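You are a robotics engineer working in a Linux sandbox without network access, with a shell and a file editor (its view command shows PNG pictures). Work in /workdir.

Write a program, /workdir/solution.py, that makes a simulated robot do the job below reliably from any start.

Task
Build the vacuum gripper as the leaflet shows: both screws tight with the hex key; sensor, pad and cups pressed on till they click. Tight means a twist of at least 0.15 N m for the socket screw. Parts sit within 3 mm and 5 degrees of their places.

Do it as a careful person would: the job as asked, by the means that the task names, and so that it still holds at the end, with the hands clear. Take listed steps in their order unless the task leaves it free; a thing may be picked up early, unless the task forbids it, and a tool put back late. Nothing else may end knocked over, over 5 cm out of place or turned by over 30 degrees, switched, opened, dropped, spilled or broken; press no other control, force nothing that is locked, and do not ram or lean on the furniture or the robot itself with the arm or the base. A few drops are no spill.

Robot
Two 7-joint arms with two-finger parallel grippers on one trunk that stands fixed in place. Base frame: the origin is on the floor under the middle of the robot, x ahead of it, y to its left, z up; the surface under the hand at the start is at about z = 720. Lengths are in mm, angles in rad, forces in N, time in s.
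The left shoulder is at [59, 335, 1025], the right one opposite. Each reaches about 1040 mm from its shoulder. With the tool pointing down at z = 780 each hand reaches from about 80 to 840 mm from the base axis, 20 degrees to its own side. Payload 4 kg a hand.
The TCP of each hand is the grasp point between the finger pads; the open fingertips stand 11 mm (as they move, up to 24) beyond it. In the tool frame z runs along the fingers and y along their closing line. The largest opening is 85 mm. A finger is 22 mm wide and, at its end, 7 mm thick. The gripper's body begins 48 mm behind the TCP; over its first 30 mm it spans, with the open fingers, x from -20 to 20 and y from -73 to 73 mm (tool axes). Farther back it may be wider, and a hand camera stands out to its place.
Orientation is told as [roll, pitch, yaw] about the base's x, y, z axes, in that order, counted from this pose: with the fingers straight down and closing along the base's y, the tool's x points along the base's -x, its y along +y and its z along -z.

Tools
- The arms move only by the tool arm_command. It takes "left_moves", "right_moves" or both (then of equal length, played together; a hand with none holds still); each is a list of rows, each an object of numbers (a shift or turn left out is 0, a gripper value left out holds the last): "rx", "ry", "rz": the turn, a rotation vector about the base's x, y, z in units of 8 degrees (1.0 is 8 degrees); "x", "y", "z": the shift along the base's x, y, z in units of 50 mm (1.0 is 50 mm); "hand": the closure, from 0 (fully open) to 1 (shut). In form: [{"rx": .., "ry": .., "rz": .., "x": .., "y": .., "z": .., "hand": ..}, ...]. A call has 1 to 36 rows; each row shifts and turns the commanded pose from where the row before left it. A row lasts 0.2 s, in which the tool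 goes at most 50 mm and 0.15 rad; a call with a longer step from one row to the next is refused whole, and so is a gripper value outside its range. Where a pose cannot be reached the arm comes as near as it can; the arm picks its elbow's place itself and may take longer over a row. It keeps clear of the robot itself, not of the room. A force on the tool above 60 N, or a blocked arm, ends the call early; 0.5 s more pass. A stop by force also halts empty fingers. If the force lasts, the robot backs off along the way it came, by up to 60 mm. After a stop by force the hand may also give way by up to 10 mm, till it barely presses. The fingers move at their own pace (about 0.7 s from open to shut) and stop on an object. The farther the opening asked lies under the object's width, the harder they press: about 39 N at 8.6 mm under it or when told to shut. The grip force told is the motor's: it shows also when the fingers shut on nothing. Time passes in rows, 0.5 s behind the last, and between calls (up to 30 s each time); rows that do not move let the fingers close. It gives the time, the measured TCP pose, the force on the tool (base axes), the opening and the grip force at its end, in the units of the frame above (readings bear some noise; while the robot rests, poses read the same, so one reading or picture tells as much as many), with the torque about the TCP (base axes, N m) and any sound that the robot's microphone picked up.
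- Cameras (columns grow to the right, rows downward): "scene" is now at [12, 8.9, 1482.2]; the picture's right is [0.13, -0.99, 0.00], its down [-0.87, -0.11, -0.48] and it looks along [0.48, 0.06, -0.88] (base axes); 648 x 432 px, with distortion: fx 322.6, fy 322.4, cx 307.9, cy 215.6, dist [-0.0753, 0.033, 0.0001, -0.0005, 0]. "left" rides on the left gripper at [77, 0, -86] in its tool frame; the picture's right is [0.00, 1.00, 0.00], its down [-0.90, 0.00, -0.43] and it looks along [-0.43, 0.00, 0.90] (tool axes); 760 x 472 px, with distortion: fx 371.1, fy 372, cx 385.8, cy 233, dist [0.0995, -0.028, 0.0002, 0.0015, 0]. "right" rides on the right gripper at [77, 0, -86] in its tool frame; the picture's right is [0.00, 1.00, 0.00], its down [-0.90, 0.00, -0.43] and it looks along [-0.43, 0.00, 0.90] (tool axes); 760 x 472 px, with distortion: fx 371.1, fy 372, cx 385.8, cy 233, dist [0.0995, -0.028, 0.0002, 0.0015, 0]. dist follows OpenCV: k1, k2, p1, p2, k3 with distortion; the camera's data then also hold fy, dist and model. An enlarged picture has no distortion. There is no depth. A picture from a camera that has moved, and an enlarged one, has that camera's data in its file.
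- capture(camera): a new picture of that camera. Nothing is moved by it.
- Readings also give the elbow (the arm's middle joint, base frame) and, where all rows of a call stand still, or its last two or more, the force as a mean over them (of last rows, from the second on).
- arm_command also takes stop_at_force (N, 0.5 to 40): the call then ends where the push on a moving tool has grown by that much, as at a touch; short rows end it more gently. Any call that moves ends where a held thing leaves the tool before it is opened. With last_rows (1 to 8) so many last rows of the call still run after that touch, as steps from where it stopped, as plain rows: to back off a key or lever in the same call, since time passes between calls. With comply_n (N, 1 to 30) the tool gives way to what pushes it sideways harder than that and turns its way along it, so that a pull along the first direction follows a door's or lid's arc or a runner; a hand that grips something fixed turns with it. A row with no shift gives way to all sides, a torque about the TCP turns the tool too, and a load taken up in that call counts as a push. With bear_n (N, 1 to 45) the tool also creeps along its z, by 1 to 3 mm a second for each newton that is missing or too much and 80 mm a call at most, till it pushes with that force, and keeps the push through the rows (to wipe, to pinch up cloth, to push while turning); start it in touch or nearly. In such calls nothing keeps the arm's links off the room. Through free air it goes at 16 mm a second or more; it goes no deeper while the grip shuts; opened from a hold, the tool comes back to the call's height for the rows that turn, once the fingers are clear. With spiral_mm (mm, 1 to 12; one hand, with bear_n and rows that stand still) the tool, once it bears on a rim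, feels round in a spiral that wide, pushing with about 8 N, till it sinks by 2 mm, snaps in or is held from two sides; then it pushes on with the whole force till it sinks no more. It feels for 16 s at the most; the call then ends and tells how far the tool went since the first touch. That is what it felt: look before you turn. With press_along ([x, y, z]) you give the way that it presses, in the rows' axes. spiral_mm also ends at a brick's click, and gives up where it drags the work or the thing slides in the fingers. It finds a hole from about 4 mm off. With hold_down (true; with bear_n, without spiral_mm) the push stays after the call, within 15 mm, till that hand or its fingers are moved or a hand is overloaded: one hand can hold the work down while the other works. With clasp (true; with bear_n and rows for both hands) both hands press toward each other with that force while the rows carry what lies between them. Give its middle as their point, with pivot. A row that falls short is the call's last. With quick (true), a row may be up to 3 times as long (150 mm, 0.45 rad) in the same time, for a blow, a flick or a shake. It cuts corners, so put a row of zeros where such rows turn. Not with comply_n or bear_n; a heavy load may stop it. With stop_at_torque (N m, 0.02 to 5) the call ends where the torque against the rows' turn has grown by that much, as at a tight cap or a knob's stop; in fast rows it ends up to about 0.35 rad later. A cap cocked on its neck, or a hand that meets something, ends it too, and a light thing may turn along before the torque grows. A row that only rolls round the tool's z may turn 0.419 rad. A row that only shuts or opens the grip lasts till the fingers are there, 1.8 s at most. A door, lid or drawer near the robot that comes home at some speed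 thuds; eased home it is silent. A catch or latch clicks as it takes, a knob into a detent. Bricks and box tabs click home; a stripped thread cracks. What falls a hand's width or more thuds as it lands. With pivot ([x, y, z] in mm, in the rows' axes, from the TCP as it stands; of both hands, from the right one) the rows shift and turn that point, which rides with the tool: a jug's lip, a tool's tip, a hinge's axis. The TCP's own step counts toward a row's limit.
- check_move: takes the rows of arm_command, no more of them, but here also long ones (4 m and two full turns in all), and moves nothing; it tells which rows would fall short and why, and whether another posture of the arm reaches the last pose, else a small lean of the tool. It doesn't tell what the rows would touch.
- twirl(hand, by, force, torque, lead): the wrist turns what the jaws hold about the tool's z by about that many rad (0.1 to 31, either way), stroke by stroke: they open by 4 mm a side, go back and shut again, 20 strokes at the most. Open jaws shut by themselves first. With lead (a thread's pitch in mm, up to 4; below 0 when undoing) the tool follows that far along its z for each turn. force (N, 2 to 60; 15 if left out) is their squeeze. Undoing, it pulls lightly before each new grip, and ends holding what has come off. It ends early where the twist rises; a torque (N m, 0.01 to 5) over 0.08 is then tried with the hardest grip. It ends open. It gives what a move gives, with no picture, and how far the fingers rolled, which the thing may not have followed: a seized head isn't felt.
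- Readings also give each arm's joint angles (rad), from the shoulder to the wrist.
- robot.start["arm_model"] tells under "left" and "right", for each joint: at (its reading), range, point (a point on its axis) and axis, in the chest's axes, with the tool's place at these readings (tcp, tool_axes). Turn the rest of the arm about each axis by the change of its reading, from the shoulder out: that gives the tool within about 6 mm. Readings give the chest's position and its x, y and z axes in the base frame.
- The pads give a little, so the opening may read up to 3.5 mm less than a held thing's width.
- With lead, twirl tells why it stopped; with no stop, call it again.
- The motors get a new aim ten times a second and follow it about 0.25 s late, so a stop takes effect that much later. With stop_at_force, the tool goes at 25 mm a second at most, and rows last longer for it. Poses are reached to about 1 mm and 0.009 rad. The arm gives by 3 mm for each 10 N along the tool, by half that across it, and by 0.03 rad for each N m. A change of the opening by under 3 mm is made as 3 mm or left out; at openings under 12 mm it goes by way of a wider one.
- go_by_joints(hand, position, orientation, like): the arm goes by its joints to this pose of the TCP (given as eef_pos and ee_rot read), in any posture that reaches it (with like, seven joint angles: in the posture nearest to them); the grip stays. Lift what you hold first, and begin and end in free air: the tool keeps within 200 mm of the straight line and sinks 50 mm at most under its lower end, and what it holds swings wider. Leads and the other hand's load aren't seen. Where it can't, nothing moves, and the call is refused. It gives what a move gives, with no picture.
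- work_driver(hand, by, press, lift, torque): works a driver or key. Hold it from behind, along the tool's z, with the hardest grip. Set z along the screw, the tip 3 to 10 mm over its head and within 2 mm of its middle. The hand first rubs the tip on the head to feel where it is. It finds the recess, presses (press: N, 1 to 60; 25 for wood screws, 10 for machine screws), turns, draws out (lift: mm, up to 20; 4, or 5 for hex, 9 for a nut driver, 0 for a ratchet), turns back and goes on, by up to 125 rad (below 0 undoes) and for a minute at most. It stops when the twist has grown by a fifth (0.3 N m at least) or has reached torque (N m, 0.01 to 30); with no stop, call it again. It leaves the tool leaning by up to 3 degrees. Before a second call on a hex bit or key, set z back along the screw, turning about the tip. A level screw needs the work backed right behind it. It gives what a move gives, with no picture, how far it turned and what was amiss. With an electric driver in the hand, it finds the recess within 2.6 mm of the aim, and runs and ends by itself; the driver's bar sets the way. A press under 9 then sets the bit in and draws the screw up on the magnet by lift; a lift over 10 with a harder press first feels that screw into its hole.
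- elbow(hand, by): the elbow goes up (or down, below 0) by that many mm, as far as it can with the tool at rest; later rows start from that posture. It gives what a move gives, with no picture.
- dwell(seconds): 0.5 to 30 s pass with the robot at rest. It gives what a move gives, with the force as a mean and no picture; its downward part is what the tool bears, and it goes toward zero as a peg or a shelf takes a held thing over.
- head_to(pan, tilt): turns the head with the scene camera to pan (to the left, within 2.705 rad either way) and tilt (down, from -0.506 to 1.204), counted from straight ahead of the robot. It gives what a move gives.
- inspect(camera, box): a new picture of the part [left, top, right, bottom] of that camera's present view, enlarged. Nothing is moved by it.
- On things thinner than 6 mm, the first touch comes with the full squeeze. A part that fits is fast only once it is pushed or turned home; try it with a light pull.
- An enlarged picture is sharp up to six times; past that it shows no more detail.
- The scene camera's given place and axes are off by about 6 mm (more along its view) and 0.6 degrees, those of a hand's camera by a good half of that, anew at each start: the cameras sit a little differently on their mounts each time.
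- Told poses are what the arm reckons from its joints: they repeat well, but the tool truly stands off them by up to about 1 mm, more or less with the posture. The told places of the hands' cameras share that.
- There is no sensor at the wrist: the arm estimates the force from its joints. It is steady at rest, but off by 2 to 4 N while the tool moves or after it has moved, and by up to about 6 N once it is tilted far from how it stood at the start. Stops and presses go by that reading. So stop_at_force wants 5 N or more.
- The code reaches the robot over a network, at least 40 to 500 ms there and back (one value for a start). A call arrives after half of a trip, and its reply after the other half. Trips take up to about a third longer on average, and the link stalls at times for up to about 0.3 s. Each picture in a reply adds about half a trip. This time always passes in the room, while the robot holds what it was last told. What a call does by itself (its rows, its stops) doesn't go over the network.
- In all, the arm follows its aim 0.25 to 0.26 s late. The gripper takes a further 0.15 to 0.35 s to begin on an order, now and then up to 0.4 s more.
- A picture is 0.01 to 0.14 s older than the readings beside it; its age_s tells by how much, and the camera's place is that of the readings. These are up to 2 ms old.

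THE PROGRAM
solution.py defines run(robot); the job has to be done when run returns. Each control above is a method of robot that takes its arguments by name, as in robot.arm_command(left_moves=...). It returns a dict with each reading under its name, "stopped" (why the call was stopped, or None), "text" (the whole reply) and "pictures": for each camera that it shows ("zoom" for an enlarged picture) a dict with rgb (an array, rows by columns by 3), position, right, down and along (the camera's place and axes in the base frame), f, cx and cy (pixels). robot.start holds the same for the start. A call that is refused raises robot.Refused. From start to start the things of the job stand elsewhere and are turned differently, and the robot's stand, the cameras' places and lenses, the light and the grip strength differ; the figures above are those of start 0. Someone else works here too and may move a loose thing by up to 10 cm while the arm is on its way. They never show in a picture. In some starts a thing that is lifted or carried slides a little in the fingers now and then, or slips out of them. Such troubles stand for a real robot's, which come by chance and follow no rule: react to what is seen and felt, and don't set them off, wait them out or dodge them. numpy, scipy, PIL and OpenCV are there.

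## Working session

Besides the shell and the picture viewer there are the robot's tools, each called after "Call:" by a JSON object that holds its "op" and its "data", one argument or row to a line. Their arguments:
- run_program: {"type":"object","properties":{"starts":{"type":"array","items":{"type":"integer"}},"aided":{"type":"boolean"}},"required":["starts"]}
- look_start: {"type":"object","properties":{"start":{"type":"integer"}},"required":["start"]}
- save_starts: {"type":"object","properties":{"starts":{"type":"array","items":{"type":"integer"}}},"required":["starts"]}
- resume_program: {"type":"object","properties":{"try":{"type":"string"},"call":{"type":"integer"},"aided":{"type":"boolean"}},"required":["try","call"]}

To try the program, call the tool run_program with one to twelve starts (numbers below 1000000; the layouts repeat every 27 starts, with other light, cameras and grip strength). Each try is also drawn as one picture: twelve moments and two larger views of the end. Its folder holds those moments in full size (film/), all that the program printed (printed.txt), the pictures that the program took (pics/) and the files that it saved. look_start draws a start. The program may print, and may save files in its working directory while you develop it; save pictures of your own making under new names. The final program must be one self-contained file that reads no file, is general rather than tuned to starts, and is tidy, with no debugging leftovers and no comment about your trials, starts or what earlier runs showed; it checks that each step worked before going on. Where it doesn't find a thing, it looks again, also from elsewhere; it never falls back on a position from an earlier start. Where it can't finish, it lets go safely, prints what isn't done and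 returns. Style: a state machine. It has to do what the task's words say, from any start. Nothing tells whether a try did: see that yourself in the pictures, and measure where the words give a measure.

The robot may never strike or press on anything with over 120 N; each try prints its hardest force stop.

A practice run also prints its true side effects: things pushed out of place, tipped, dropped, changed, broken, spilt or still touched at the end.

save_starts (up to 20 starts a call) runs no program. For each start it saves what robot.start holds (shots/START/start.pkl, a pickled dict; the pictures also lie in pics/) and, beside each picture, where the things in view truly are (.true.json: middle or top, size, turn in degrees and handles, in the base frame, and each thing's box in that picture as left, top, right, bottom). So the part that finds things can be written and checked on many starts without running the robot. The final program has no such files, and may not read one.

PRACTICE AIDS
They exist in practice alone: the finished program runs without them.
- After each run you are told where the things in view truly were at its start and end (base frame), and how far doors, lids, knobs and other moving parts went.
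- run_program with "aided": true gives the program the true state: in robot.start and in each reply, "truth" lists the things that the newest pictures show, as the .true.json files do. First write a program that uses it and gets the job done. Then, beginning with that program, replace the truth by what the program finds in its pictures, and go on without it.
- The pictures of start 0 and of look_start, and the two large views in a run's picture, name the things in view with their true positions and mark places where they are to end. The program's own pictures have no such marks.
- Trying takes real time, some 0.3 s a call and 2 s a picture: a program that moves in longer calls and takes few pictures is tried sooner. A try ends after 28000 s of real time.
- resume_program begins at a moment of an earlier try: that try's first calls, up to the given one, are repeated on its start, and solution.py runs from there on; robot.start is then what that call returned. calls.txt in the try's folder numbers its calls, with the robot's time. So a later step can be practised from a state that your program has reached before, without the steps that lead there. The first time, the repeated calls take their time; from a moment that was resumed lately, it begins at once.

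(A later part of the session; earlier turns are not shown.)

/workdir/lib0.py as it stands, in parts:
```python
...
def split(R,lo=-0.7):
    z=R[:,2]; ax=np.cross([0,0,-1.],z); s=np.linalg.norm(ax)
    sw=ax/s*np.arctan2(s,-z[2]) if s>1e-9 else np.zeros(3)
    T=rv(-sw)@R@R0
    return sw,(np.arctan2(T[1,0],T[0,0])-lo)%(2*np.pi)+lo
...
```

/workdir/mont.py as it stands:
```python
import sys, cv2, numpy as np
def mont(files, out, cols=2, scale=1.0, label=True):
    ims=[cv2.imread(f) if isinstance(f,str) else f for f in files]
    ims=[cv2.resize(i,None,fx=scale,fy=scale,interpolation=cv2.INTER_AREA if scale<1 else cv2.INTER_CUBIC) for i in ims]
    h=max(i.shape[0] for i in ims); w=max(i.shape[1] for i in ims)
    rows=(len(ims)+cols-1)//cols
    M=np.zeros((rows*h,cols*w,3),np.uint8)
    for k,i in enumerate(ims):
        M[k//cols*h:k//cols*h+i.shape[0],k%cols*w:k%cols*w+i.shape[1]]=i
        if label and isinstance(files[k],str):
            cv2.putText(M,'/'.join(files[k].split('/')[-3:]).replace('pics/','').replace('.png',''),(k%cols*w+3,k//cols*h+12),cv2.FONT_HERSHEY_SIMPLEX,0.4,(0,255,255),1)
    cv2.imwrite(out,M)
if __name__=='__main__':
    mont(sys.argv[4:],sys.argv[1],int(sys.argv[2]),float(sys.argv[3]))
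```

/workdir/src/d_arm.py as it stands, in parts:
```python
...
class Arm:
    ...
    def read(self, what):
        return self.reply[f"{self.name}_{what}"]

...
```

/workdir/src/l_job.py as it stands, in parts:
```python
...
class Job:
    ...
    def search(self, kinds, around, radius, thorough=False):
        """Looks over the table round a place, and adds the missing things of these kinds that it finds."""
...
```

```bash
cd /workdir && for s in 0 2 3 4 5 6 7 8 9 10 11 12; do echo "== $s: picks $(grep -c -E ' pick [LR] ' runs/016_start$s/log.txt)  $(tail -1 runs/016_start$s/printed.txt)"; awk '/ pick [LR] /{match($0,/pick [LR] [a-z]+/); k=substr($0,RSTART+7,RLENGTH-7)} /still_holds . -> False/{printf "DROP(%s,%s) ", k, $1} /measure_grip . -> /{match($0,/-> [0-9.]+/); v=substr($0,RSTART+3,RLENGTH-3)+0; if(v>2.5) printf "slide(%s,%s,%.0f) ", k,$1,v} END{print ""}' runs/016_start$s/log.txt | cut -c1-700; done
```

```text
== 0: picks 10  calls 1028 sim 2098 real 2674 cpu 168 MB 205
DROP(screw,332) DROP(screw,381) slide(key,488,12) DROP(key,518) slide(key,650,12) 
== 2: picks 27  calls 1170 sim 2076 real 2935 cpu 176 MB 210
DROP(plate,264) DROP(cup,858) DROP(cup,859) slide(cup,1015,7) DROP(cup,1028) slide(cup,1082,6) 
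== 3: picks 25  calls 1031 sim 2271 real 3117 cpu 176 MB 195
DROP(cup,967) 
== 4: picks 10  calls 574 sim 914 real 1449 cpu 164 MB 266
slide(key,478,6) DROP(key,484) slide(key,513,4) DROP(key,515) 
== 5: picks 26  calls 941 sim 2009 real 2844 cpu 135 MB 190

== 6: picks 24  calls 1039 sim 2246 real 3226 cpu 154 MB 205
slide(key,410,4) slide(key,483,4) slide(key,502,8) slide(sensor,559,8) 
== 7: picks 23  calls 922 sim 1788 real 2585 cpu 131 MB 184
slide(sensor,459,5) slide(cup,771,3) 
== 8: picks 6  calls 424 sim 702 real 1187 cpu 131 MB 207
DROP(key,353) 
== 9: picks 33  calls 1385 sim 3303 real 4844 cpu 196 MB 187
DROP(cup,1279) 
== 10: picks 34  calls 1314 sim 2705 real 3729 cpu 172 MB 194
DROP(cup,959) DROP(cup,960) slide(cup,987,6) slide(cup,1071,5) DROP(cup,1084) DROP(cup,1125) DROP(cup,1126) slide(cup,1154,5) DROP(cup,1212) DROP(cup,1288) 
== 11: picks 23  calls 965 sim 1772 real 2582 cpu 131 MB 185
slide(key,409,4) slide(key,430,3) DROP(spring,627) slide(spring,681,5) 
== 12: picks 13  calls 700 sim 1076 real 1784 cpu 194 MB 181
slide(screw,432,5) 
```

```bash
cd /workdir && ./lg 016_start10 940 1130 185 | grep -v -E "settle|plan |scan |sightings|choose|recognise|elbow|hover|make_sure|search|refit plate|^[0-9]+ [0-9]+ seen" | sed -E 's/the commanded pose.*//; s/\. arm_command//' | cut -c1-185 | head -90
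```

```text
 944 2185.4  {} heard: snap [645.5 71.5 846.3] F [-0.2 -0.8 17.4]
 946 2187.6 pick 
 946 2187.6 pick L cup[432.7 251.1 729.4] (left at <432.7 251.1 720.0 t0@0 y163> tool <435.5 250.3 752.4 t171@163 y-17> w20 way1)
 949 2192.6 refit cup 0.93 moved [ 0. -0.5 0.1] turned0.0 err[-0.3 -0.4 0.5] tilt0
 950 2195.8 feel left <435.5 249.8 752.5 t171@163 y-17> step=5 -> 0.72 at[436.1 250.6 753.2] F[ 2.5 -2.6 1. ] op28.8 
 954 2200.6  {} stopped in row 1 (left hand): the held thing left the tool; 
 954 2200.6 set_width left 16 -> None op18.8 gf7.9 F[ 0.6 -0.2 1.5] 
 956 2203.6 insert 
 956 2203.6 insert L cup at (50, -50)
 959 2209.3 still_holds L -> False op15.6 gf0.0 
 959 2209.3 !! measure_grip Slipped the cup is no longer in the fingers
 959 2209.3 !! insert Slipped the cup is no longer in the fingers
 959 2209.3 !! insert Slipped the cup is no longer in the fingers
 959 2209.3 PRINT insert: the cup is no longer in the fingers
 959 2209.3 recover 
 960 2209.3 still_holds L -> False op15.6 gf0.0 
 974 2226.0 pick 
 974 2226.0 pick R cup[465.8 230.3 729.6] (right at <475.0 229.2 728.0 t80@173 y-7> tool <451.4 232.1 746.6 t136@-7 y173> w20 way1)
 977 2235.4 refit cup 0.79 moved [-1.3 0.4 -0.6] turned1.0 err[ 16.6 -37.3 -0. ] tilt81
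 978 2238.1 feel right <449.9 232.4 745.8 t135@-7 y173> step=5 -> -0.62 at[450.9 232.9 745.9] F[-0.3 0.5 -1.7] op28.8 
 980 2240.4 set_width right 16 -> None op16.8 gf10.3 F[ 0.3 0.2 -2.2] 
 982 2242.8 insert 
 982 2242.8 insert R cup at (50, -50)
 986 2251.0 still_holds R -> True op16.8 gf10.0 
 987 2251.0 refit cup 0.36 moved [ 0.1 -0.5 -0. ] turned0.1 err[141.4 -57.4 112.7] tilt180
 987 2251.0 refit cup 0.36 moved [ 0.1 -0.1 -1. ] turned0.4 err[141.5 -57.5 111.7] tilt180
 987 2251.0 refit cup 0.53 moved [0. 0.7 0.1] turned0.6 err[141.5 -54.9 112.8] tilt180
 987 2251.0 refit cup 0.60 moved [ 0. -0.1 -0. ] turned1.0 err[141.1 -59.6 112.7] tilt180
 987 2251.0 refit cup 0.65 moved [-0. 0.1 -0.5] turned2.9 err[141.5 -54.9 112.3] tilt180
 987 2251.0 refit cup 0.53 moved [0.1 0.9 0.2] turned5.3 err[141.6 -55. 112.9] tilt180
 987 2251.0 measure_grip R -> 6.05 <0.4 -0.1 33.0 t164@0 y-180> cup[646.5 -26.9 841.3] op16.80 err[141.5 -54.9 112.3] tilt180 
 990 2255.9 still_holds R -> True op16.8 gf9.7 
 991 2255.9 refit cup 0.57 moved [-0.2 -0.1 0.1] turned0.9 err[141.1 -56.1 111.8] tilt180
 991 2255.9 measure_grip R -> 0.39 <0.0 -0.1 32.8 t163@0 y-180> cup[646.1 -28.1 840.8] op16.80 err[141.1 -56.1 111.8] tilt180 
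 993 2258.1 feel right <636.7 -33.0 845.1 t163@23 y23> step=5 -> 0.71 at[636.1 -33.4 845.9] F[-0.9 0.6 -0.3] op20.8 
 997 2262.4  {'stop_at_force': 6.0} stopped in row 4 (right hand): the force on the tool changed by as much as was asked; 
 997 2262.4 feel right <636.7 -33.0 836.4 t163@23 y23> step=3 -> 7.48 at[636.3 -32.6 843.9] F[-0.9 -0.5 -0.1] op20.8 
 997 2262.4 wriggle R
 998 2279.5  {'bear_n': 8, 'spiral_mm': 4, 'press_along': [0, 0, -1]} [635.6 -32. 840.1] F [ 1.4 -6.2 6.5]
1001 2282.6 still_holds R -> True op20.8 gf23.3 
1002 2282.6 refit cup 0.92 moved [-0.5 0.3 0.1] turned1.6 err[139.3 -56.3 113.6] tilt180
1002 2282.6 measure_grip R -> 0.78 <-0.5 -0.5 32.6 t162@-0 y180> cup[644.3 -28.3 842.6] op20.80 err[139.3 -56.3 113.6] tilt180 
1004 2285.0 feel right <636.2 -33.6 844.8 t162@23 y23> step=5 -> -0.07 at[636.1 -33.2 844.7] F[ 0.1 -0.1 -1. ] op20.8 
1008 2289.0 feel right <636.2 -33.6 836.1 t162@23 y23> step=3 -> 0.40 at[636.1 -33.7 836.5] F[ 1.3 -1.1 -0.2] op20.8 
1009 2290.2 set_width right 29.00 -> None op29.1 gf0.1 F[-0.7 -1.9 -1.8] 
1010 2291.5 check 
1012 2292.6 refit cup 0.74 moved [-0.2 0.1 0.6] turned0.3 err[139.8 -57.1 85. ] tilt180
1012 2292.6 sits_right R None -> True 
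1012 2292.6 press 
1012 2292.6 pressing_pose L cup[645. -29.2 813.4] cup at (50, -50) -> [0.31 <653.0 -33.6 848.1 t177@-32 y-32>] 
1012 2292.6 pressing_pose R cup[645. -29.2 813.4] cup at (50, -50) -> [0.00 <645.0 -29.2 847.9 t180@0 y28>] 
1012 2292.6 press R <645.0 -29.2 847.9 t180@0 y28>
1015 2296.8 feel right <645.0 -29.2 852.9 t180@0 y28> step=5 -> -0.34 at[644.6 -29.2 852.6] F[-0.5 -1. -0.6] op0.0 
1020 2302.1 feel right <645.0 -29.2 843.9 t180@0 y28> step=2.50 -> 2.76 at[646. -28.3 846.8] F[-2.2 -1. 1.4] op0.0 
1030 2311.1  {} heard: snap [645.6 -28.7 845.6] F [-1.7 -2.6 14.7]
1032 2313.3 pick 
1032 2313.3 pick L cup[504.5 28.4 729.4] (left at <504.5 28.4 738.7 t180@160 y55> tool <496.1 16.5 744.8 t126@55 y55> w20 way1)
1037 2324.4 refit cup 0.92 moved [ 0. -0.6 -0. ] turned0.0 err[-0.5 -0.2 0.3] tilt180
1038 2327.6 feel left <496.1 15.9 744.8 t126@55 y55> step=5 -> 1.59 at[494.6 14.9 745.2] F[ 2.9 -1.2 1.3] op28.8 
1040 2329.7 set_width left 16 -> None op16.4 gf5.6 F[3.7 0. 1.3] 
1042 2332.1 lay_down 
1042 2332.1 lay_down L [<389.2 72.6 734.3 t100@120 y-60>]
1046 2339.4 still_holds L -> True op16.8 gf6.4 
1047 2339.4 refit cup 0.56 moved [0. 0. 0.] turned0.5 err[-0. 0.2 0.5] tilt100
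1047 2339.4 measure_grip L -> 0.13 <3.5 -0.0 15.1 t54@180 y0> cup[384. 81.2 766.5] op16.80 err[-0. 0.2 0.5] tilt100 
1048 2341.5 feel left <391.0 69.6 749.4 t154@120 y-60> step=5 -> -0.14 at[390.9 69.4 749.3] F[ 3.3 -1.1 0.4] op16.8 
1049 2342.7 set_width left 29.00 -> None op29.1 gf0.2 F[ 2.9 -1.2 0.3] 
1056 2349.8 locate L cup [384.5 80.4 732.5] cup[384.5 80.4 732.5] -> <386.9 67.6 728.4 t81@123 y28> err[-0.1 0.3 0.8] tilt81 
1056 2349.8 pick 
1056 2349.8 pick R cup[381.9 75.3 729.8] (right at <386.9 67.6 728.4 t81@123 y-57> tool <373.8 87.7 746.7 t135@-57 y123> w20 way1)
1060 2359.7 refit cup 0.82 moved [-0.7 1.2 -0.8] turned0.9 err[-0.9 1.6 0.1] tilt81
1061 2363.1 feel right <372.9 89.1 745.7 t134@-57 y123> step=5 -> -1.07 at[372.8 88.2 744.9] F[-0.3 0.7 -3. ] op28.8 
1064 2366.3 set_width right 16 -> None op16.8 gf9.6 F[-0.4 -0.7 -1.5] 
1066 2368.8 insert 
1066 2368.8 insert R cup at (-50, 50)
1070 2377.4 still_holds R -> True op16.8 gf10.0 
1071 2377.4 refit cup 0.46 moved [-1. -0.1 -0. ] turned0.2 err[-1.1 -0.6 1.9] tilt1
1071 2377.4 refit cup 0.52 moved [-0.1 -0.2 -0.9] turned0.2 err[-1.2 -0.9 1. ] tilt1
1071 2377.4 refit cup 0.56 moved [ 0.3 0. -0.3] turned1.1 err[ 1.1 -0.6 1.7] tilt1
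1071 2377.4 refit cup 0.51 moved [-0. 0.1 -0.4] turned0.1 err[-3.6 0. 1.7] tilt1
1071 2377.4 refit cup 0.60 moved [ 0.1 0.1 -0.4] turned3.3 err[ 1.1 -0.6 1.6] tilt1
1071 2377.4 refit cup 0.55 moved [ 0.9 -0.3 0.1] turned4.2 err[ 0.8 -0.8 2.1] tilt1
1071 2377.4 measure_grip R -> 5.36 <-0.6 -0.1 32.5 t164@0 y-180> cup[546.1 70.4 841.6] op16.80 err[ 1.1 -0.6 1.6] tilt1 
1074 2381.8 still_holds R -> True op16.8 gf10.5 
1075 2381.8 refit cup 0.55 moved [ 0.5 0.4 -0.2] turned0.5 err[1.5 1.8 1.2] tilt19
1075 2381.8 refit cup 0.55 moved [-0.2 -0. -0.8] turned0.5 err[1.4 1.8 0.4] tilt19
1075 2381.8 refit cup 0.55 moved [-0.2 -0.1 -0.8] turned1.0 err[1.4 1.7 0.5] tilt19
1075 2381.8 refit cup 0.53 moved [ 0.5 0.4 -0.5] turned2.9 err[1.6 1.9 0.9] tilt19
1075 2381.8 refit cup 0.53 moved [-0.1 -0. -0.3] turned1.9 err[-1.9 -0.8 2.5] tilt19
1075 2381.8 refit cup 0.55 moved [-0.4 -0.3 -0.1] turned3.0 err[-1.9 -0.8 2.5] tilt19
```

```bash
cd /workdir && cat > t19.py <<'E'
import re,glob,sys
for f in sorted(glob.glob('runs/01[56]_start*/log.txt')):
    L=open(f).read().split('\n'); cur=None
    for l in L:
        m=re.search(r' pick ([LR]) (\w+)\[.*at <(\S+) (\S+) (\S+) t(\d+)@(\S+) y\S+> tool <(\S+) (\S+) (\S+) t(\d+)@(\S+) ',l)
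        if m:
            if cur: print(cur)
            cur=None
            if m[2]=='cup':
                import numpy as np
                ax=lambda t,a:np.array([np.sin(t)*np.cos(a),np.sin(t)*np.sin(a),np.cos(t)])
                a=ax(*np.radians([float(m[6]),float(m[7])])); z=ax(*np.radians([float(m[11]),float(m[12])]))
                mid=np.array([float(m[i]) for i in (3,4,5)])+a*14.35; tp=np.array([float(m[i]) for i in (8,9,10)])
                cur=f"{f[5:-8]:12s}{l.split()[0]:>5} t{m[6]:>3} rel{np.degrees(np.arccos(-a@z)):4.0f} bite{24.3-(mid-tp)@z:5.1f} off{np.linalg.norm(np.cross(mid-tp,z)):4.1f}"
        elif cur:
            if 'left the tool' in l: cur+=' ALARM'
            m=re.search(r'set_width \w+ 16 -> None (op\S+ gf\S+)',l)
            if m: cur+=' '+m[1]
            m=re.search(r'still_holds . -> (\w+) (op\S+ gf\S+)',l)
            if m: cur+=' ['+m[1][0]+' '+m[2]+']'
            m=re.search(r'measure_grip . -> (\S+)',l)
            if m: cur+=' s'+m[1]
            if 'wriggle' in l and '=' not in l: cur+=' W'
            if 'PRINT' in l: cur+=' !'+l.split('PRINT')[1][-22:]
    if cur: print(cur)
E
python3 t19.py | cut -c1-200
```

```text
015_start1    719 t  0 rel   9 bite  6.0 off 0.1 op16.5 gf24.3 s1.66
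015_start1    762 t  0 rel   0 bite  6.1 off 0.1 op18.0 gf3.9 s2.14
015_start1    803 t  0 rel   0 bite  6.1 off 0.0 op18.0 gf4.1 s2.00 W
015_start1    845 t  0 rel   0 bite  6.1 off 0.0 op18.0 gf3.3 s1.95 W ! The gripper is built.
015_start3    257 t  0 rel   9 bite  6.0 off 4.5 ALARM !ped out of the fingers
016_start10   903 t  0 rel   0 bite  6.1 off 0.0 ALARM op18.0 gf10.8 [T op16.8 gf6.2] s2.12 W
016_start10   946 t  0 rel   9 bite  6.0 off 0.1 ALARM op18.8 gf7.9 [F op15.6 gf0.0] ! longer in the fingers [F op15.6 gf0.0]
016_start10   974 t 80 rel  36 bite  6.0 off 4.3 op16.8 gf10.3 [T op16.8 gf10.0] s6.05 [T op16.8 gf9.7] s0.39 W [T op20.8 gf23.3] s0.78
016_start10  1032 t180 rel 126 bite  0.5 off 8.0 op16.4 gf5.6 [T op16.8 gf6.4] s0.13
016_start10  1056 t 81 rel  36 bite  6.0 off 4.4 op16.8 gf9.6 [T op16.8 gf10.0] s5.36 [T op16.8 gf10.5] s0.77 W ALARM ALARM W !ed further on the part [F op16.4 gf0.1]
016_start10  1113 t 81 rel  36 bite  3.6 off 4.4 ALARM op18.8 gf16.0 [F op15.9 gf0.1] ! longer in the fingers [F op15.9 gf0.1]
016_start10  1139 t 81 rel  36 bite  6.0 off 4.6 op18.0 gf5.7 [T op18.0 gf5.4] s4.60 [T op18.0 gf5.9] s0.86 W !50) does not sit right
016_start10  1200 t 80 rel  81 bite  3.6 off 0.1 op15.6 gf32.9 ALARM !ed further on the part [F op15.9 gf0.0]
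016_start10  1241 t 81 rel  90 bite  6.0 off 0.1 op16.4 gf10.7 [T op16.4 gf10.3] s0.45
016_start10  1264 t 80 rel  36 bite  6.0 off 4.4 op18.8 gf3.2 !rs did not get the cup
016_start10  1279 t 80 rel  36 bite  6.0 off 4.5 op16.8 gf19.9 ALARM !ed further on the part [F op15.9 gf0.1]
016_start10  1301 t180 rel 126 bite  0.5 off 8.0 op15.9 gf17.8 !: there is no free way [T op16.8 gf5.2] !: there is no free way [T op16.8 gf5.2] !: there is no free way [T op16.8 gf5.2] !: there is no
016_start11   785 t  0 rel   9 bite  6.0 off 0.0 op18.0 gf3.6 [T op18.0 gf3.9] s0.71
016_start11   830 t  0 rel   9 bite  6.0 off 0.1 op18.0 gf4.3 [T op18.0 gf3.6] s0.56
016_start11   876 t  0 rel   0 bite  6.1 off 0.0 op18.0 gf4.4 [T op18.0 gf4.0] s1.25
016_start11   923 t  0 rel   9 bite  6.0 off 0.0 op18.0 gf3.8 [T op18.0 gf4.1] s0.52 ! The gripper is built.
016_start2    725 t  0 rel   9 bite  6.0 off 0.1 op17.9 gf5.0 [T op17.9 gf4.4] s0.13
016_start2    764 t  0 rel   0 bite  6.1 off 0.0 op17.9 gf4.4 [T op17.9 gf4.2] s2.00
016_start2    803 t  0 rel   0 bite  6.1 off 0.0 op17.9 gf4.6 [T op17.9 gf4.3] s2.07
016_start2    845 t  0 rel   0 bite  6.1 off 0.0 op16.0 gf0.1 [F op16.0 gf0.0] ! longer in the fingers [F op16.0 gf0.0]
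016_start2    981 t 82 rel  81 bite  6.0 off 0.1 op17.9 gf4.7 [T op17.9 gf4.7] s1.43
016_start2   1002 t 81 rel  36 bite  6.0 off 7.8 op17.9 gf4.4 [T op17.9 gf4.7] s6.76 [T op17.9 gf3.7] s0.21 W ALARM ALARM W !ed further on the part [F op16.0 gf0.0]
016_start2   1048 t 82 rel  81 bite  3.5 off 4.6 op17.9 gf4.1 [T op17.9 gf3.9] s1.18
016_start2   1070 t 80 rel  36 bite  6.0 off 4.6 op17.9 gf4.1 [T op17.9 gf4.7] s5.53 [T op17.9 gf4.6] s0.37 W !50) does not sit right
016_start2   1127 t 81 rel  45 bite  3.5 off 0.3 op18.5 gf3.8 [T op18.5 gf3.8] s1.83 ! The gripper is built.
016_start3    263 t  0 rel   9 bite  6.0 off 4.5 op17.5 gf3.5 [T op17.5 gf4.1] s1.74
016_start3    816 t  0 rel   9 bite  6.0 off 0.0 op16.8 gf12.7 [T op17.2 gf5.4] s0.29
016_start3    863 t  0 rel   0 bite  6.1 off 0.0 ALARM op19.1 gf9.8 [T op17.5 gf3.5] s1.93
016_start3    907 t  0 rel   0 bite  6.1 off 0.0 op17.2 gf4.7 [T op17.2 gf4.8] s1.38
016_start3    955 t  0 rel   9 bite  6.0 off 0.1 op14.9 gf24.5 ALARM !ed further on the part [F op15.5 gf0.1]
016_start3    987 t  0 rel   9 bite  6.0 off 0.1 op18.2 gf3.6 [T op18.2 gf3.5] s0.40 ! The gripper is built.
016_start5    728 t  0 rel   9 bite  6.0 off 0.0 op17.6 gf4.0 [T op17.6 gf3.6] s1.84
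016_start5    771 t  0 rel   0 bite  6.1 off 0.0 op17.9 gf3.5 [T op17.9 gf3.9] s0.22
016_start5    819 t  0 rel   9 bite  6.0 off 0.0 op17.6 gf3.5 [T op17.6 gf3.4] s0.42
016_start5    863 t 81 rel  36 bite  2.0 off 4.4 op17.9 gf3.5 !: there is no free way [T op17.9 gf4.2] [T op17.9 gf4.0] s1.16
016_start5    890 t  0 rel   0 bite  6.1 off 0.0 op17.9 gf3.7 [T op17.9 gf3.7] s1.96 ! The gripper is built.
016_start6    859 t  0 rel   9 bite  6.0 off 0.0 op18.0 gf3.7 [T op18.0 gf3.3] s0.62
016_start6    909 t  0 rel   0 bite  6.1 off 0.0 op18.0 gf3.0 [T op18.0 gf3.9] s0.12
016_start6    953 t  0 rel   0 bite  6.1 off 0.2 op17.6 gf3.2 [T op17.6 gf3.3] s2.03
016_start6    999 t  0 rel   0 bite  6.1 off 0.0 op17.6 gf3.0 [T op17.6 gf3.8] s0.18 ! The gripper is built.
016_start7    713 t  0 rel   0 bite  6.1 off 0.0 op17.6 gf3.2 [T op17.6 gf3.3] s2.27 W
016_start7    757 t  0 rel   0 bite  6.1 off 0.0 op16.0 gf24.2 ALARM !ed further on the part [T op17.6 gf4.7] [T op17.6 gf3.8] s3.43 [T op17.6 gf4.7] s1.12 W !50) does not sit right
016_start7    797 t 30 rel   9 bite  6.0 off 0.1 op20.5 gf14.9 [T op20.5 gf14.4] s0.21
016_start7    839 t  0 rel   0 bite  6.1 off 0.0 op17.6 gf4.1 [T op17.6 gf3.5] s2.01
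016_start7    878 t  0 rel   0 bite  6.1 off 0.0 op17.9 gf3.4 [T op17.9 gf3.6] s0.54 ! The gripper is built.
016_start9    273 t  0 rel   0 bite  6.1 off 0.0 op18.1 gf4.7 [T op18.1 gf3.9] s1.92
016_start9   1182 t  0 rel   9 bite  6.0 off 0.0 op18.1 gf4.8 [T op18.1 gf4.1] s0.46
016_start9   1225 t  0 rel   9 bite  6.0 off 0.1 ALARM op19.7 gf3.0 [T op18.1 gf4.1] s0.13
016_start9   1269 t  0 rel   0 bite  6.1 off 0.0 op14.3 gf28.2 ALARM !ed further on the part [F op15.9 gf0.0]
016_start9   1295 t  0 rel   0 bite  6.1 off 0.0 op16.5 gf22.3 [T op17.3 gf5.8] s1.67
016_start9   1339 t  0 rel  18 bite  6.1 off 0.0 op17.6 gf4.5 [T op17.6 gf4.5] s0.60 W ! The gripper is built.
```

```bash
cd /workdir && ls runs/016_start10/ | grep -E "^o(09|1[0-3])[0-9]+_cup" | tr '\n' ' '; cd runs/016_start10; python3 ../../mont.py ../../v/a.png 4 0.45 o0906_cup.jpg o0917_cup.jpg o0949_cup.jpg o0977_cup.jpg o0987_cup.jpg o1002_cup.jpg o1047_cup.jpg o1075_cup.jpg $(ls o11*_cup.jpg | grep -v find | head -4) 2>&1 | tail -1
```

```text
o0906_cup.jpg o0914_cup.jpg o0926_cup.jpg o0949_cup.jpg o0977_cup.jpg o0987_cup.jpg o0991_cup.jpg o1002_cup.jpg o1012_cup.jpg o1037_cup.jpg o1047_cup.jpg o1060_cup.jpg o1071_cup.jpg o1075_cup.jpg o1116_cup.jpg o1144_cup.jpg o1154_cup.jpg o1158_cup.jpg o1169_cup.jpg o1172_cup.jpg o1175_cup.jpg o1203_cup.jpg o1245_cup.jpg o1254_cup.jpg o1267_cup.jpg o1282_cup.jpg o1305_cup.jpg 
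```

```bash
cd /workdir/runs/016_start10; python3 ../../mont.py ../../v/a.png 4 0.5 o0906_cup.jpg o0914_cup.jpg o0949_cup.jpg o0977_cup.jpg o0987_cup.jpg o1002_cup.jpg o1047_cup.jpg o1075_cup.jpg o1144_cup.jpg o1154_cup.jpg o1169_cup.jpg o1245_cup.jpg
```

```text
(no output)
```

View /workdir/v/a.png

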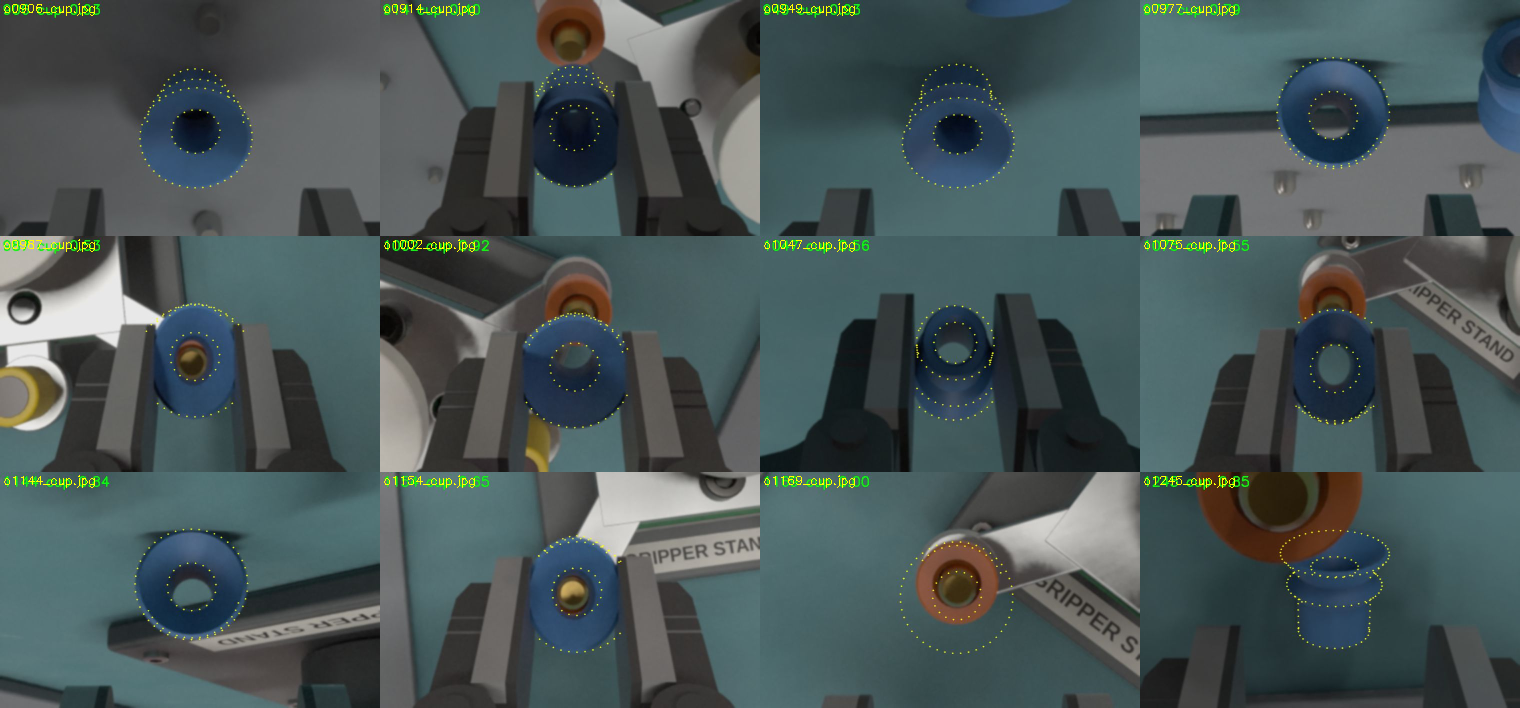

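```bash
cd /workdir; ./lg 016_start12 425 470 200 | grep -v -E "settle|plan |still_holds|choose" | sed -E 's/the commanded pose[^[]*//; s/\. arm_command//' | cut -c1-190 | head -40; ls runs/016_start12/ | grep -E "^o04[3-6].*(screw|plate)" | tr '\n' ' '; ls runs/016_start9 | grep -E "^o0(3[67]|42|48).*(screw|plate)" | tr '\n' ' '
```

```text
 425 718.3 refit screw 0.71 moved [ 0.1 -0.1 -0. ] turned0.1 err[ 0.7 -1.2 1. ] tilt4
 425 718.3 measure_grip L -> 0.13 <-10.2 0.4 43.9 t144@1 y180> screw[615.7 -82.2 814. ] op12.90 err[ 0.7 -1.2 1. ] tilt4 
 426 718.3 refit plate 0.71 moved [0. 0.2 0.1] turned0.1 err[-0.8 1.6 -0. ] tilt0
 427 720.2  {'stop_at_force': 6.0} stopped in row 4 (left hand): the force on the tool changed by as much as was asked; 
 427 720.2 feel left <598.7 -80.1 822.1 t144@1 y1> step=5 -> 9.96 at[598.7 -80.8 832. ] F[1.6 1.4 0.1] op11.6 
 428 721.0 recover 
 429 722.1 lay_down L list48
 429 722.1 hover L list48 35
 432 727.4 refit screw 0.67 moved [ 0.3 -0.2 -2. ] turned0.1 err[ 1.7 -1. -3.3] tilt96
 432 727.4 refit screw 0.83 moved [-0.6 0.3 -0.5] turned1.3 err[ 1.1 -0.7 -3.8] tilt96
 432 727.4 refit screw 0.84 moved [-0.4 0.3 0.2] turned0.7 err[ 1.6 -0.9 -4.5] tilt96
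 432 727.4 refit screw 0.79 moved [-0.6 0.3 -0.6] turned1.4 err[ 1.1 -0.7 -3.9] tilt96
 432 727.4 refit screw 0.71 moved [-0.5 0.2 -0.2] turned0.1 err[ 0.9 -0.7 -2.1] tilt96
 432 727.4 refit screw 0.69 moved [-0.1 0.1 0. ] turned1.0 err[ 1.2 -0.7 -0.4] tilt96
 432 727.4 measure_grip L -> 4.65 <-6.6 0.4 46.8 t149@1 y180> screw[324.6 60.1 758.5] op11.60 err[ 1.6 -0.9 -4.5] tilt96 
 435 732.3 refit screw 0.88 moved [0.1 0. 0.2] turned0.1 err[-0.5 -2.1 -4.3] tilt101
 435 732.3 measure_grip L -> 0.26 <-6.8 0.3 46.7 t149@1 y180> screw[324.5 58.9 761.7] op11.60 err[-0.5 -2.1 -4.3] tilt101 
 436 734.5 feel left <325.1 34.0 749.1 t130@90 y-90> step=5 -> -0.34 at[326. 33.6 748.7] F[ 2.9 -0.2 -0.1] op11.6 
 437 735.7 set_width left 22.00 -> None op22.4 gf0.1 F[ 2.9 -0.2 0.1] 
 438 737.2 make_sure screw[325.5 59.1 726.4]
 440 741.1 . elbow {'hand': 'left', 'by': 200} [362.6 46.1 848.9] F [ 2.9 -1.3 -1.9]
 445 746.6 recognise screw [v442 v445] [325.5 59.1 726.4] -> <325.9 76.1 722.8 t81@-88 y2> 0.76
 445 746.6 locate L screw [325.5 59.1 726.4] screw[325.5 59.1 726.4] -> <325.9 76.1 722.8 t81@-88 y2> err[0.3 0.3 0.1] tilt82 
 445 746.6 pick 
 445 746.6 pick L screw[326.3 61.3 725.1] (left at <325.9 76.1 722.8 t81@-88 y92> tool <326.9 41.3 747.3 t135@92 y-88> w13 way1)
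 448 753.0 refit screw 0.98 moved [-0.1 -0.3 0.1] turned0.2 err[0.2 0. 0.2] tilt82
 449 755.6 feel left <326.7 41.0 747.4 t135@91 y-89> step=5 -> -0.18 at[327. 41.8 747.9] F[ 1.8 -2.1 -0.1] op22.4 
 452 758.9 set_width left 4.00 -> None op12.9 gf27.5 F[ 3.7 -1.4 -1.1] 
 454 761.4 insert 
 454 761.4 insert L screw at (21, 0)
 454 761.4 hover L [[<616.3 -80.2 763.8 t0@-116 y0> 0.00] [<616.3 -80.2 767.3 t0@-116 y0> 0.40] [<616.3 -80.2 770.3 t0@-116 y0> 0.80]] 35.70
 457 767.2 refit screw 0.64 moved [ 0. -0.1 -0. ] turned0.3 err[-0.3 -0.4 0.3] tilt2
 457 767.2 measure_grip L -> 0.19 <-7.2 0.1 41.8 t144@0 y180> screw[615.7 -80.4 821.3] op12.90 err[-0.3 -0.4 0.3] tilt2 
 458 767.2 refit plate 0.72 moved [ 0. -0.1 -0.2] turned0.0 err[-0.8 1.5 -0.2] tilt0
 459 769.3  {'stop_at_force': 6.0} stopped in row 5 (left hand): the force on the tool changed by as much as was asked; 
 459 769.3 feel left <597.7 -81.6 818.4 t144@4 y4> step=5 -> 14.77 at[597.6 -82.6 833.2] F[2.3 0.1 1.2] op12.9 
 462 771.2 refit screw 0.72 moved [-0.5 -0.3 -0. ] turned0.6 err[-0.6 -0.6 0.1] tilt2
 462 771.2 measure_grip L -> 0.69 <-7.4 0.3 41.7 t145@1 y180> screw[615.4 -80.6 814.1] op12.90 err[-0.6 -0.6 0.1] tilt2 
 463 771.2 refit plate 0.71 moved [-0.3 0. -0.1] turned0.0 err[-1. 1.6 -0.3] tilt0
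 464 772.9  {'stop_at_force': 6.0} stopped in row 3 (left hand): the force on the tool changed by as much as was asked; 
o0432_screw.jpg o0435_screw.jpg o0445_find_screw.jpg o0448_screw.jpg o0457_screw.jpg o0458_plate.jpg o0462_screw.jpg o0463_plate.jpg o0467_screw.jpg o0468_plate.jpg o0361_screw.jpg o0368_screw.jpg o0369_plate.jpg o0379_screw.jpg o0422_screw.jpg o0426_plate.jpg 
```

```bash
cd /workdir; grep -E "PRINT|sits_right|wriggle|insert [LR]|feel.*step=3" runs/016_start12/log.txt | grep -v = | head -0; awk '$1<426' runs/016_start12/log.txt | grep -E "PRINT|sits_right|wriggle|insert [LR]|step=3|refit screw|recognise screw|plan .*screw" | sed -E 's/ +/ /g; s/\[\[<.*\]\] ->/->/' | cut -c1-160 | tail -32; ls runs/016_start12/ | grep -E "^o03[2-9].*(screw)" | tr '\n' ' '
```

```text
 329 547.2 PRINT check: the screw at (21, 0) does not sit right
 336 557.9 recognise screw [v333 v336] [615.1 -81.6 777. ] -> <615.2 -80.0 764.5 t16@2 y-1> 0.30
 339 562.8 recognise screw [v333 v336 v339] [615.1 -81.6 777. ] -> <623.4 -79.7 763.0 t1@-164 y0> 0.27
 357 585.4 recognise screw [v354 v357] [632.6 -91.6 743. ] -> <631.2 -66.2 752.6 t129@-89 y1> 0.21
 363 594.8 recognise screw [v360 v363] [ 594.8 -406.7 735. ] -> <587.9 -411.5 720.2 t29@65 y-2> 0.17
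 369 605.8 recognise screw [v366 v369] [643.6 -47.8 737. ] -> <631.8 -35.9 729.3 t61@-83 y6> 0.30
 372 611.1 recognise screw [v366 v369 v372] [643.6 -47.8 737. ] -> <641.9 -40.1 728.9 t53@-111 y-5> 0.38
 372 611.1 plan [left right] screw[ 612.3 -412.7 724.7] -> [inf None None] cpu2.7
 372 611.1 plan [left right] screw[ 612.3 -412.7 724.7] -> [inf None None] cpu2.4
 372 611.1 plan [left right] screw[ 612.3 -412.7 724.7] [[<616.2 -80.5 763.2 t0@0 y0> 0.00] [<616.2 -80.5 766.7 t0@0 y0> 0.40] [<616.2 -80.5 769.7 t0@0 y0> 0.80
 372 611.1 plan [left right] screw[ 612.3 -412.7 724.7] [[<616.2 -80.5 763.2 t0@0 y0> 0.00] [<616.2 -80.5 766.7 t0@0 y0> 0.40] [<616.2 -80.5 769.7 t0@0 y0> 0.80
 372 611.1 PRINT choose: no grip is found for the screw
 378 633.6 recognise screw [v375 v378] [ 612.3 -412.7 724.7] -> <613.5 -427.2 722.3 t81@97 y5> 0.71
 378 633.6 plan [left right] screw[ 611.7 -412.5 724.7] -> [inf None None] cpu2.1
 378 633.6 plan [left right] screw[ 611.7 -412.5 724.7] -> [inf None None] cpu2.1
 378 633.6 plan [left right] screw[ 611.7 -412.5 724.7] [[<616.2 -80.5 763.2 t0@0 y0> 0.00] [<616.2 -80.5 766.7 t0@0 y0> 0.40] [<616.2 -80.5 769.7 t0@0 y0> 0.80
 378 633.6 plan [left right] screw[ 611.7 -412.5 724.7] [[<616.2 -80.5 763.2 t0@0 y0> 0.00] [<616.2 -80.5 766.7 t0@0 y0> 0.40] [<616.2 -80.5 769.7 t0@0 y0> 0.80
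 378 633.6 PRINT choose: no grip is found for the screw
 384 650.2 recognise screw [v381 v384] [ 611.7 -412.5 724.7] -> <613.8 -427.2 722.5 t81@97 y5> 0.71
 384 650.2 plan [left right] screw[ 611.9 -412.5 724.9] -> [inf None None] cpu2.1
 384 650.2 plan [left right] screw[ 611.9 -412.5 724.9] -> [inf None None] cpu2.2
 384 650.2 plan [left right] screw[ 611.9 -412.5 724.9] [[<616.2 -80.5 763.2 t0@0 y0> 0.00] [<616.2 -80.5 766.7 t0@0 y0> 0.40] [<616.2 -80.5 769.7 t0@0 y0> 0.80
 384 650.2 plan [left right] screw[ 611.9 -412.5 724.9] [[<616.2 -80.5 763.2 t0@0 y0> 0.00] [<616.2 -80.5 766.7 t0@0 y0> 0.40] [<616.2 -80.5 769.7 t0@0 y0> 0.80
 387 663.5 refit screw 0.80 moved [0.4 0.1 0. ] turned0.4 err[ 1.3 -0.4 -0.1] tilt81
 394 676.6 refit screw 0.86 moved [ 0.3 -1. 0.5] turned0.2 err[ 0.3 -0.7 0. ] tilt83
 403 687.2 recognise screw [v400 v403] [323.9 59.4 726.8] -> <324.8 75.1 722.5 t79@-88 y0> 0.75
 403 687.2 plan [left right] screw[325.4 60.4 725.3] -> [7.00 (left at <324.8 75.1 722.5 t79@-88 y92> tool <326.4 37.5 746.8 t137@92 y-88> w13 way1) (left at <6
 407 697.4 refit screw 0.97 moved [-0.7 -1.4 -0.2] turned0.7 err[-0.3 -1. 0.1] tilt81
 412 705.0 insert L screw at (21, 0)
 415 710.8 refit screw 0.75 moved [ 0.4 -0.2 0. ] turned0.2 err[ 0.4 -1.4 1.2] tilt3
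 420 714.7 refit screw 0.72 moved [-0.1 -0.2 -0. ] turned0.2 err[ 0.3 -1.1 1.1] tilt4
 425 718.3 refit screw 0.71 moved [ 0.1 -0.1 -0. ] turned0.1 err[ 0.7 -1.2 1. ] tilt4
o0322_screw.jpg o0325_screw.jpg o0329_screw.jpg o0336_find_screw.jpg o0339_find_screw.jpg o0357_find_screw.jpg o0363_find_screw.jpg o0369_find_screw.jpg o0372_find_screw.jpg o0378_find_screw.jpg o0384_find_screw.jpg o0387_screw.jpg o0394_screw.jpg 
```

```bash
cd /workdir; ./lg 016_start12 305 322 200 | grep -v -E "plan |still_holds|choose" | sed -E 's/the commanded pose[^[]*//; s/\. arm_command//' | cut -c1-190 | tail -14; R=runs/016_start12; Q=runs/016_start9; python3 mont.py v/a.png 3 0.6 $R/o0322_screw.jpg $R/o0325_screw.jpg $R/o0329_screw.jpg $Q/o0368_screw.jpg $Q/o0379_screw.jpg $Q/o0422_screw.jpg
```

```text
 307 507.3 hover L [[<615.7 -80.1 763.5 t0@0 y0> 0.00] [<615.7 -80.1 767.0 t0@0 y0> 0.40] [<615.7 -80.1 770.0 t0@0 y0> 0.80]] 35.70
 309 513.8 . elbow {'hand': 'left', 'by': 200} [596.4 -80.6 843.6] F [3.4 0.9 0.5]
 311 514.9 refit screw 0.75 moved [-0.3 -0.3 -0. ] turned0.2 err[-0. -0.9 0.6] tilt0
 311 514.9 measure_grip L -> 0.46 <-7.3 0.2 41.7 t144@0 y180> screw[615. -80.9 820.6] op12.90 err[-0. -0.9 0.6] tilt0 
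 312 514.9 refit plate 0.73 moved [-0.6 -1.5 -0. ] turned0.1 err[ 0.1 1.4 -0.3] tilt0
 313 517.2 feel left <596.5 -81.2 818.3 t144@-0 y0> step=5 -> -0.07 at[596. -81.2 818.2] F[2.5 0.4 0.7] op12.9 
 316 520.2 settle left <596.5 -81.2 818.3 t144@-0 y0> 0.35 -> None off[1. 0. 0.1] 
 317 521.6 feel left <596.5 -81.2 808.1 t144@-0 y0> step=3 -> 3.16 at[598. -80.9 811.1] F[3.5 1.7 5. ] op12.9 
 317 521.6 wriggle L
 318 534.3  {'bear_n': 8, 'spiral_mm': 4, 'press_along': [0, 0, -1]} stopped in row 3 (left hand): it sank and bears again, or is held from two sides; 
 319 535.3 set_width left 22.00 -> None op21.8 gf0.0 F[1.7 1.6 0.4] 
 320 536.8 check 
 322 538.0 refit screw 0.26 moved [ 0.7 -0.6 0.7] turned0.4 err[-2.2 -2.2 -1.3] tilt17
 322 538.0 sits_right L None -> False 
```

View /workdir/v/a.png

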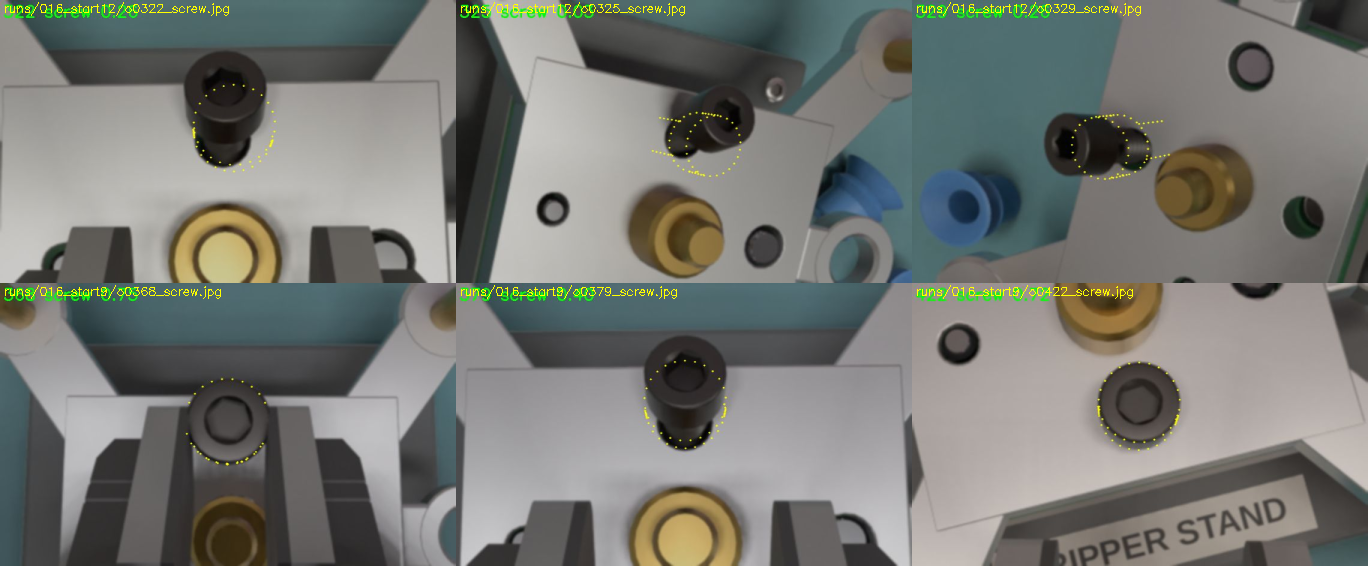

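```bash
cd /workdir && cat > t20.py <<'E'
import re,glob,sys
import numpy as np
kind=sys.argv[1]
for f in sorted(glob.glob('runs/%s_start*/log.txt'%sys.argv[2])):
    L=open(f).read().split('\n'); cur=None
    for l in L:
        m=re.search(r' insert ([LR]) (\w+)(.*)',l)
        if m or re.search(r' choose $',l):
            if cur: print(cur)
            cur=None
            if m and m[2]==kind: cur=f"{f[5:-8].replace('_start','_'):7s}{l.split()[0]:>5} {m[1]}{m[3].replace(' at ','').replace(', ',',')}"
        elif cur:
            m=re.search(r'feel \w+ <(\S+) (\S+) (\S+) t(\d+).* step=([35]) -> (\S+) at\[ *(\S+) +(\S+) +(\S+) *\]',l)
            if m:
                d=np.array([float(m[i]) for i in (7,8,9)])-[float(m[i]) for i in (1,2,3)]
                cur+=f' {"t"+m[4] if m[5]=="5" else ""}({d[0]:.1f},{d[1]:.1f},{d[2]:.1f})' + ('*' if 'stopped' in prev else '')
            m=re.search(r"spiral_mm.*\[ *(\S+) +(\S+) +(\S+) *\] F",l)
            if m: cur+=' W'
            m=re.search(r'refit '+kind+r' (\S+) moved \[ *(\S+) +(\S+) +(\S+) *\].*?(tilt\d+)?$',l)
            if m: last=f' m{m[1]} z{m[4]} {m[5] or ""}'
            if 'sits_right' in l: cur+=last+(' OK' if 'True' in l else ' NO')
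            if 'PRINT' in l: cur+=' !'+l.split('PRINT')[1][-22:]
        prev=l
    if cur: print(cur)
E
python3 t20.py screw '01[56]' | cut -c1-180
```

```text
015_1    297 R(21,0) t144(-0.8,0.4,-0.1) (1.4,-0.4,2.2) m0.07 z0.5 tilt0 NO m0.30 z-0.1 tilt0 NO m0.83 z0.3 tilt0 OK
015_1    351 R(-21,0) t144(-0.2,0.4,-0.1) (0.1,-0.6,0.4) m0.04 z0.7 tilt0 NO m0.31 z-0.6 tilt0 OK
015_3    358 L(21,0) t144(-0.3,-0.5,0.4) (1.9,-0.4,3.2)* W m0.09 z0.7 tilt0 NO m0.60 z-0.1 tilt0 OK
015_3    407 L(-21,0) t144(-0.6,-0.1,0.1) (-0.6,-1.1,-0.2) m0.07 z-0.2 tilt0 NO m0.43 z-0.3 tilt0 OK
016_0    361 R(21,0) t144(-0.2,0.1,0.3) (0.7,0.1,3.1)* W m0.37 z1. tilt14 OK
016_0    429 L(-21,0) t144(-0.6,0.9,0.0) (-0.4,-0.4,-0.1) m0.72 z0.6 tilt0 OK
016_10   300 L(21,0) !: there is no free way t126(-0.2,-0.1,-0.6)
016_10   324 L(21,0) t143(-0.6,-0.6,0.0) (0.6,0.0,4.1)* W m0.31 z0.8 tilt17 OK
016_10   372 L(-21,0) t144(-0.1,0.0,-0.3) (-0.1,-0.3,0.0) m0.72 z-0.2 tilt0 OK
016_11   316 L(21,0) t144(-0.2,0.3,1.5) (1.4,0.0,11.5)* W m0.75 z0.1 tilt0 OK
016_11   362 L(-21,0) t144(0.7,0.6,0.1) (-0.2,0.6,0.4) m0.75 z0.2 tilt0 OK
016_12   307 L(21,0) t144(-0.5,0.0,-0.1) (1.5,0.3,3.0) W m0.26 z0.7 tilt17 NO m0.03 z-2.4 tilt17 NO m0.26 z0.2 tilt17 NO ! 0) does not sit right
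016_12   412 L(21,0) t144(0.4,-1.6,15.9)* t144(-0.1,-2.7,15.4)* t144(0.0,-0.7,9.9)* ! not go into its place t130(0.9,-0.4,-0.4)
016_12   454 L(21,0) t144(-0.1,-1.0,14.8)* t145(-0.5,-1.1,14.8)* t145(0.3,-0.3,14.0)* ! not go into its place t134(-0.2,0.7,-0.9)
016_12   490 L(21,0) t144(-0.2,-0.6,16.0)* t144(0.0,-1.0,16.1)* t144(-0.1,-0.8,16.4)* ! not go into its place t134(-0.1,-0.3,0.5)
016_12   528 L(21,0) t144(0.9,-0.7,15.2)* t144(0.2,-0.8,14.5)* t144(0.4,-0.5,15.0)* ! not go into its place t134(0.5,-0.4,-0.5)
016_12   567 L(21,0) t144(-0.2,-0.1,14.5)* t144(0.2,-0.2,14.1)* t144(0.1,-0.8,14.1)* ! not go into its place t135(-0.1,0.0,0.3)
016_12   604 L(21,0) t144(-0.1,0.1,15.2)* t144(0.1,-0.5,14.2)* t144(-0.5,-1.0,10.9)* ! not go into its place t134(0.4,0.2,0.0)
016_12   640 L(21,0) t144(0.7,-1.3,14.6)* t144(0.5,0.0,14.5)* t144(0.4,-1.2,14.5)* ! not go into its place t134(0.0,-0.6,-0.8)
016_12   677 L(21,0) t145(0.5,-0.6,14.6)* t145(-0.4,0.1,14.7)* t145(-0.1,-0.2,14.5)* ! not go into its place t134(0.0,0.5,-0.5) ! the screw at (-21, 0)
016_2    334 L(21,0) t144(-0.1,-0.4,0.1) (-0.4,0.4,0.1) m0.74 z-0.1 tilt0 OK
016_2    355 R(-21,0) t144(0.0,0.1,0.7) (0.1,0.7,-0.7) m0.75 z0.4 tilt0 OK
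016_3    339 L(21,0) t145(0.3,-0.3,-0.3) (2.0,-0.4,2.2) m0.72 z0.3 tilt0 OK
016_3    383 L(-21,0) t144(-0.4,0.8,-0.4) (-0.4,-0.4,0.1) m0.75 z0.6 tilt0 OK
016_4    397 L(21,0) t145(-0.3,0.4,-0.8) (1.3,-0.1,2.0) m0.74 z0.6 tilt0 OK
016_4    440 L(-21,0) t144(-0.4,-0.5,0.0) (0.3,0.1,-0.5) m0.75 z0.5 tilt0 OK
016_5    300 R(21,0) t145(0.4,0.3,1.2) (0.4,-0.4,0.2) m0.74 z0.5 tilt0 OK
016_5    342 R(-21,0) t145(0.0,0.3,0.0) (0.2,0.4,-0.3) m0.74 z0.5 tilt0 OK
016_6    336 L(21,0) t145(0.6,-1.4,1.1) (-0.1,0.3,0.6) m0.74 z0.8 tilt0 OK
016_6    367 R(-21,0) t126(0.0,0.5,-0.5) (-0.5,-0.5,-0.7) m0.33 z0.7 tilt0 OK
016_7    319 L(21,0) t144(-0.1,0.2,0.5) (0.4,0.2,-0.1) m0.74 z0.3 tilt0 OK
016_7    363 L(-21,0) t145(0.0,-0.4,0.3) (0.1,0.4,-1.1) m0.48 z-1. tilt14 OK
016_8    283 R(21,0) t153(-0.3,0.4,0.5) (0.0,0.1,-0.8) m0.97 z0.7 tilt0 OK
016_8    325 L(-21,0) t144(-0.5,-0.9,-0.3) (-0.3,0.1,-0.4) m0.75 z0.5 tilt0 OK
016_9    365 L(21,0) t144(-0.3,-0.7,-0.6) (1.0,0.1,3.4)* W m0.40 z0.9 tilt14 OK
016_9    409 R(-21,0) t145(0.0,-0.8,0.4) (-0.9,0.1,-0.1) m0.72 z0.6 tilt0 OK
```

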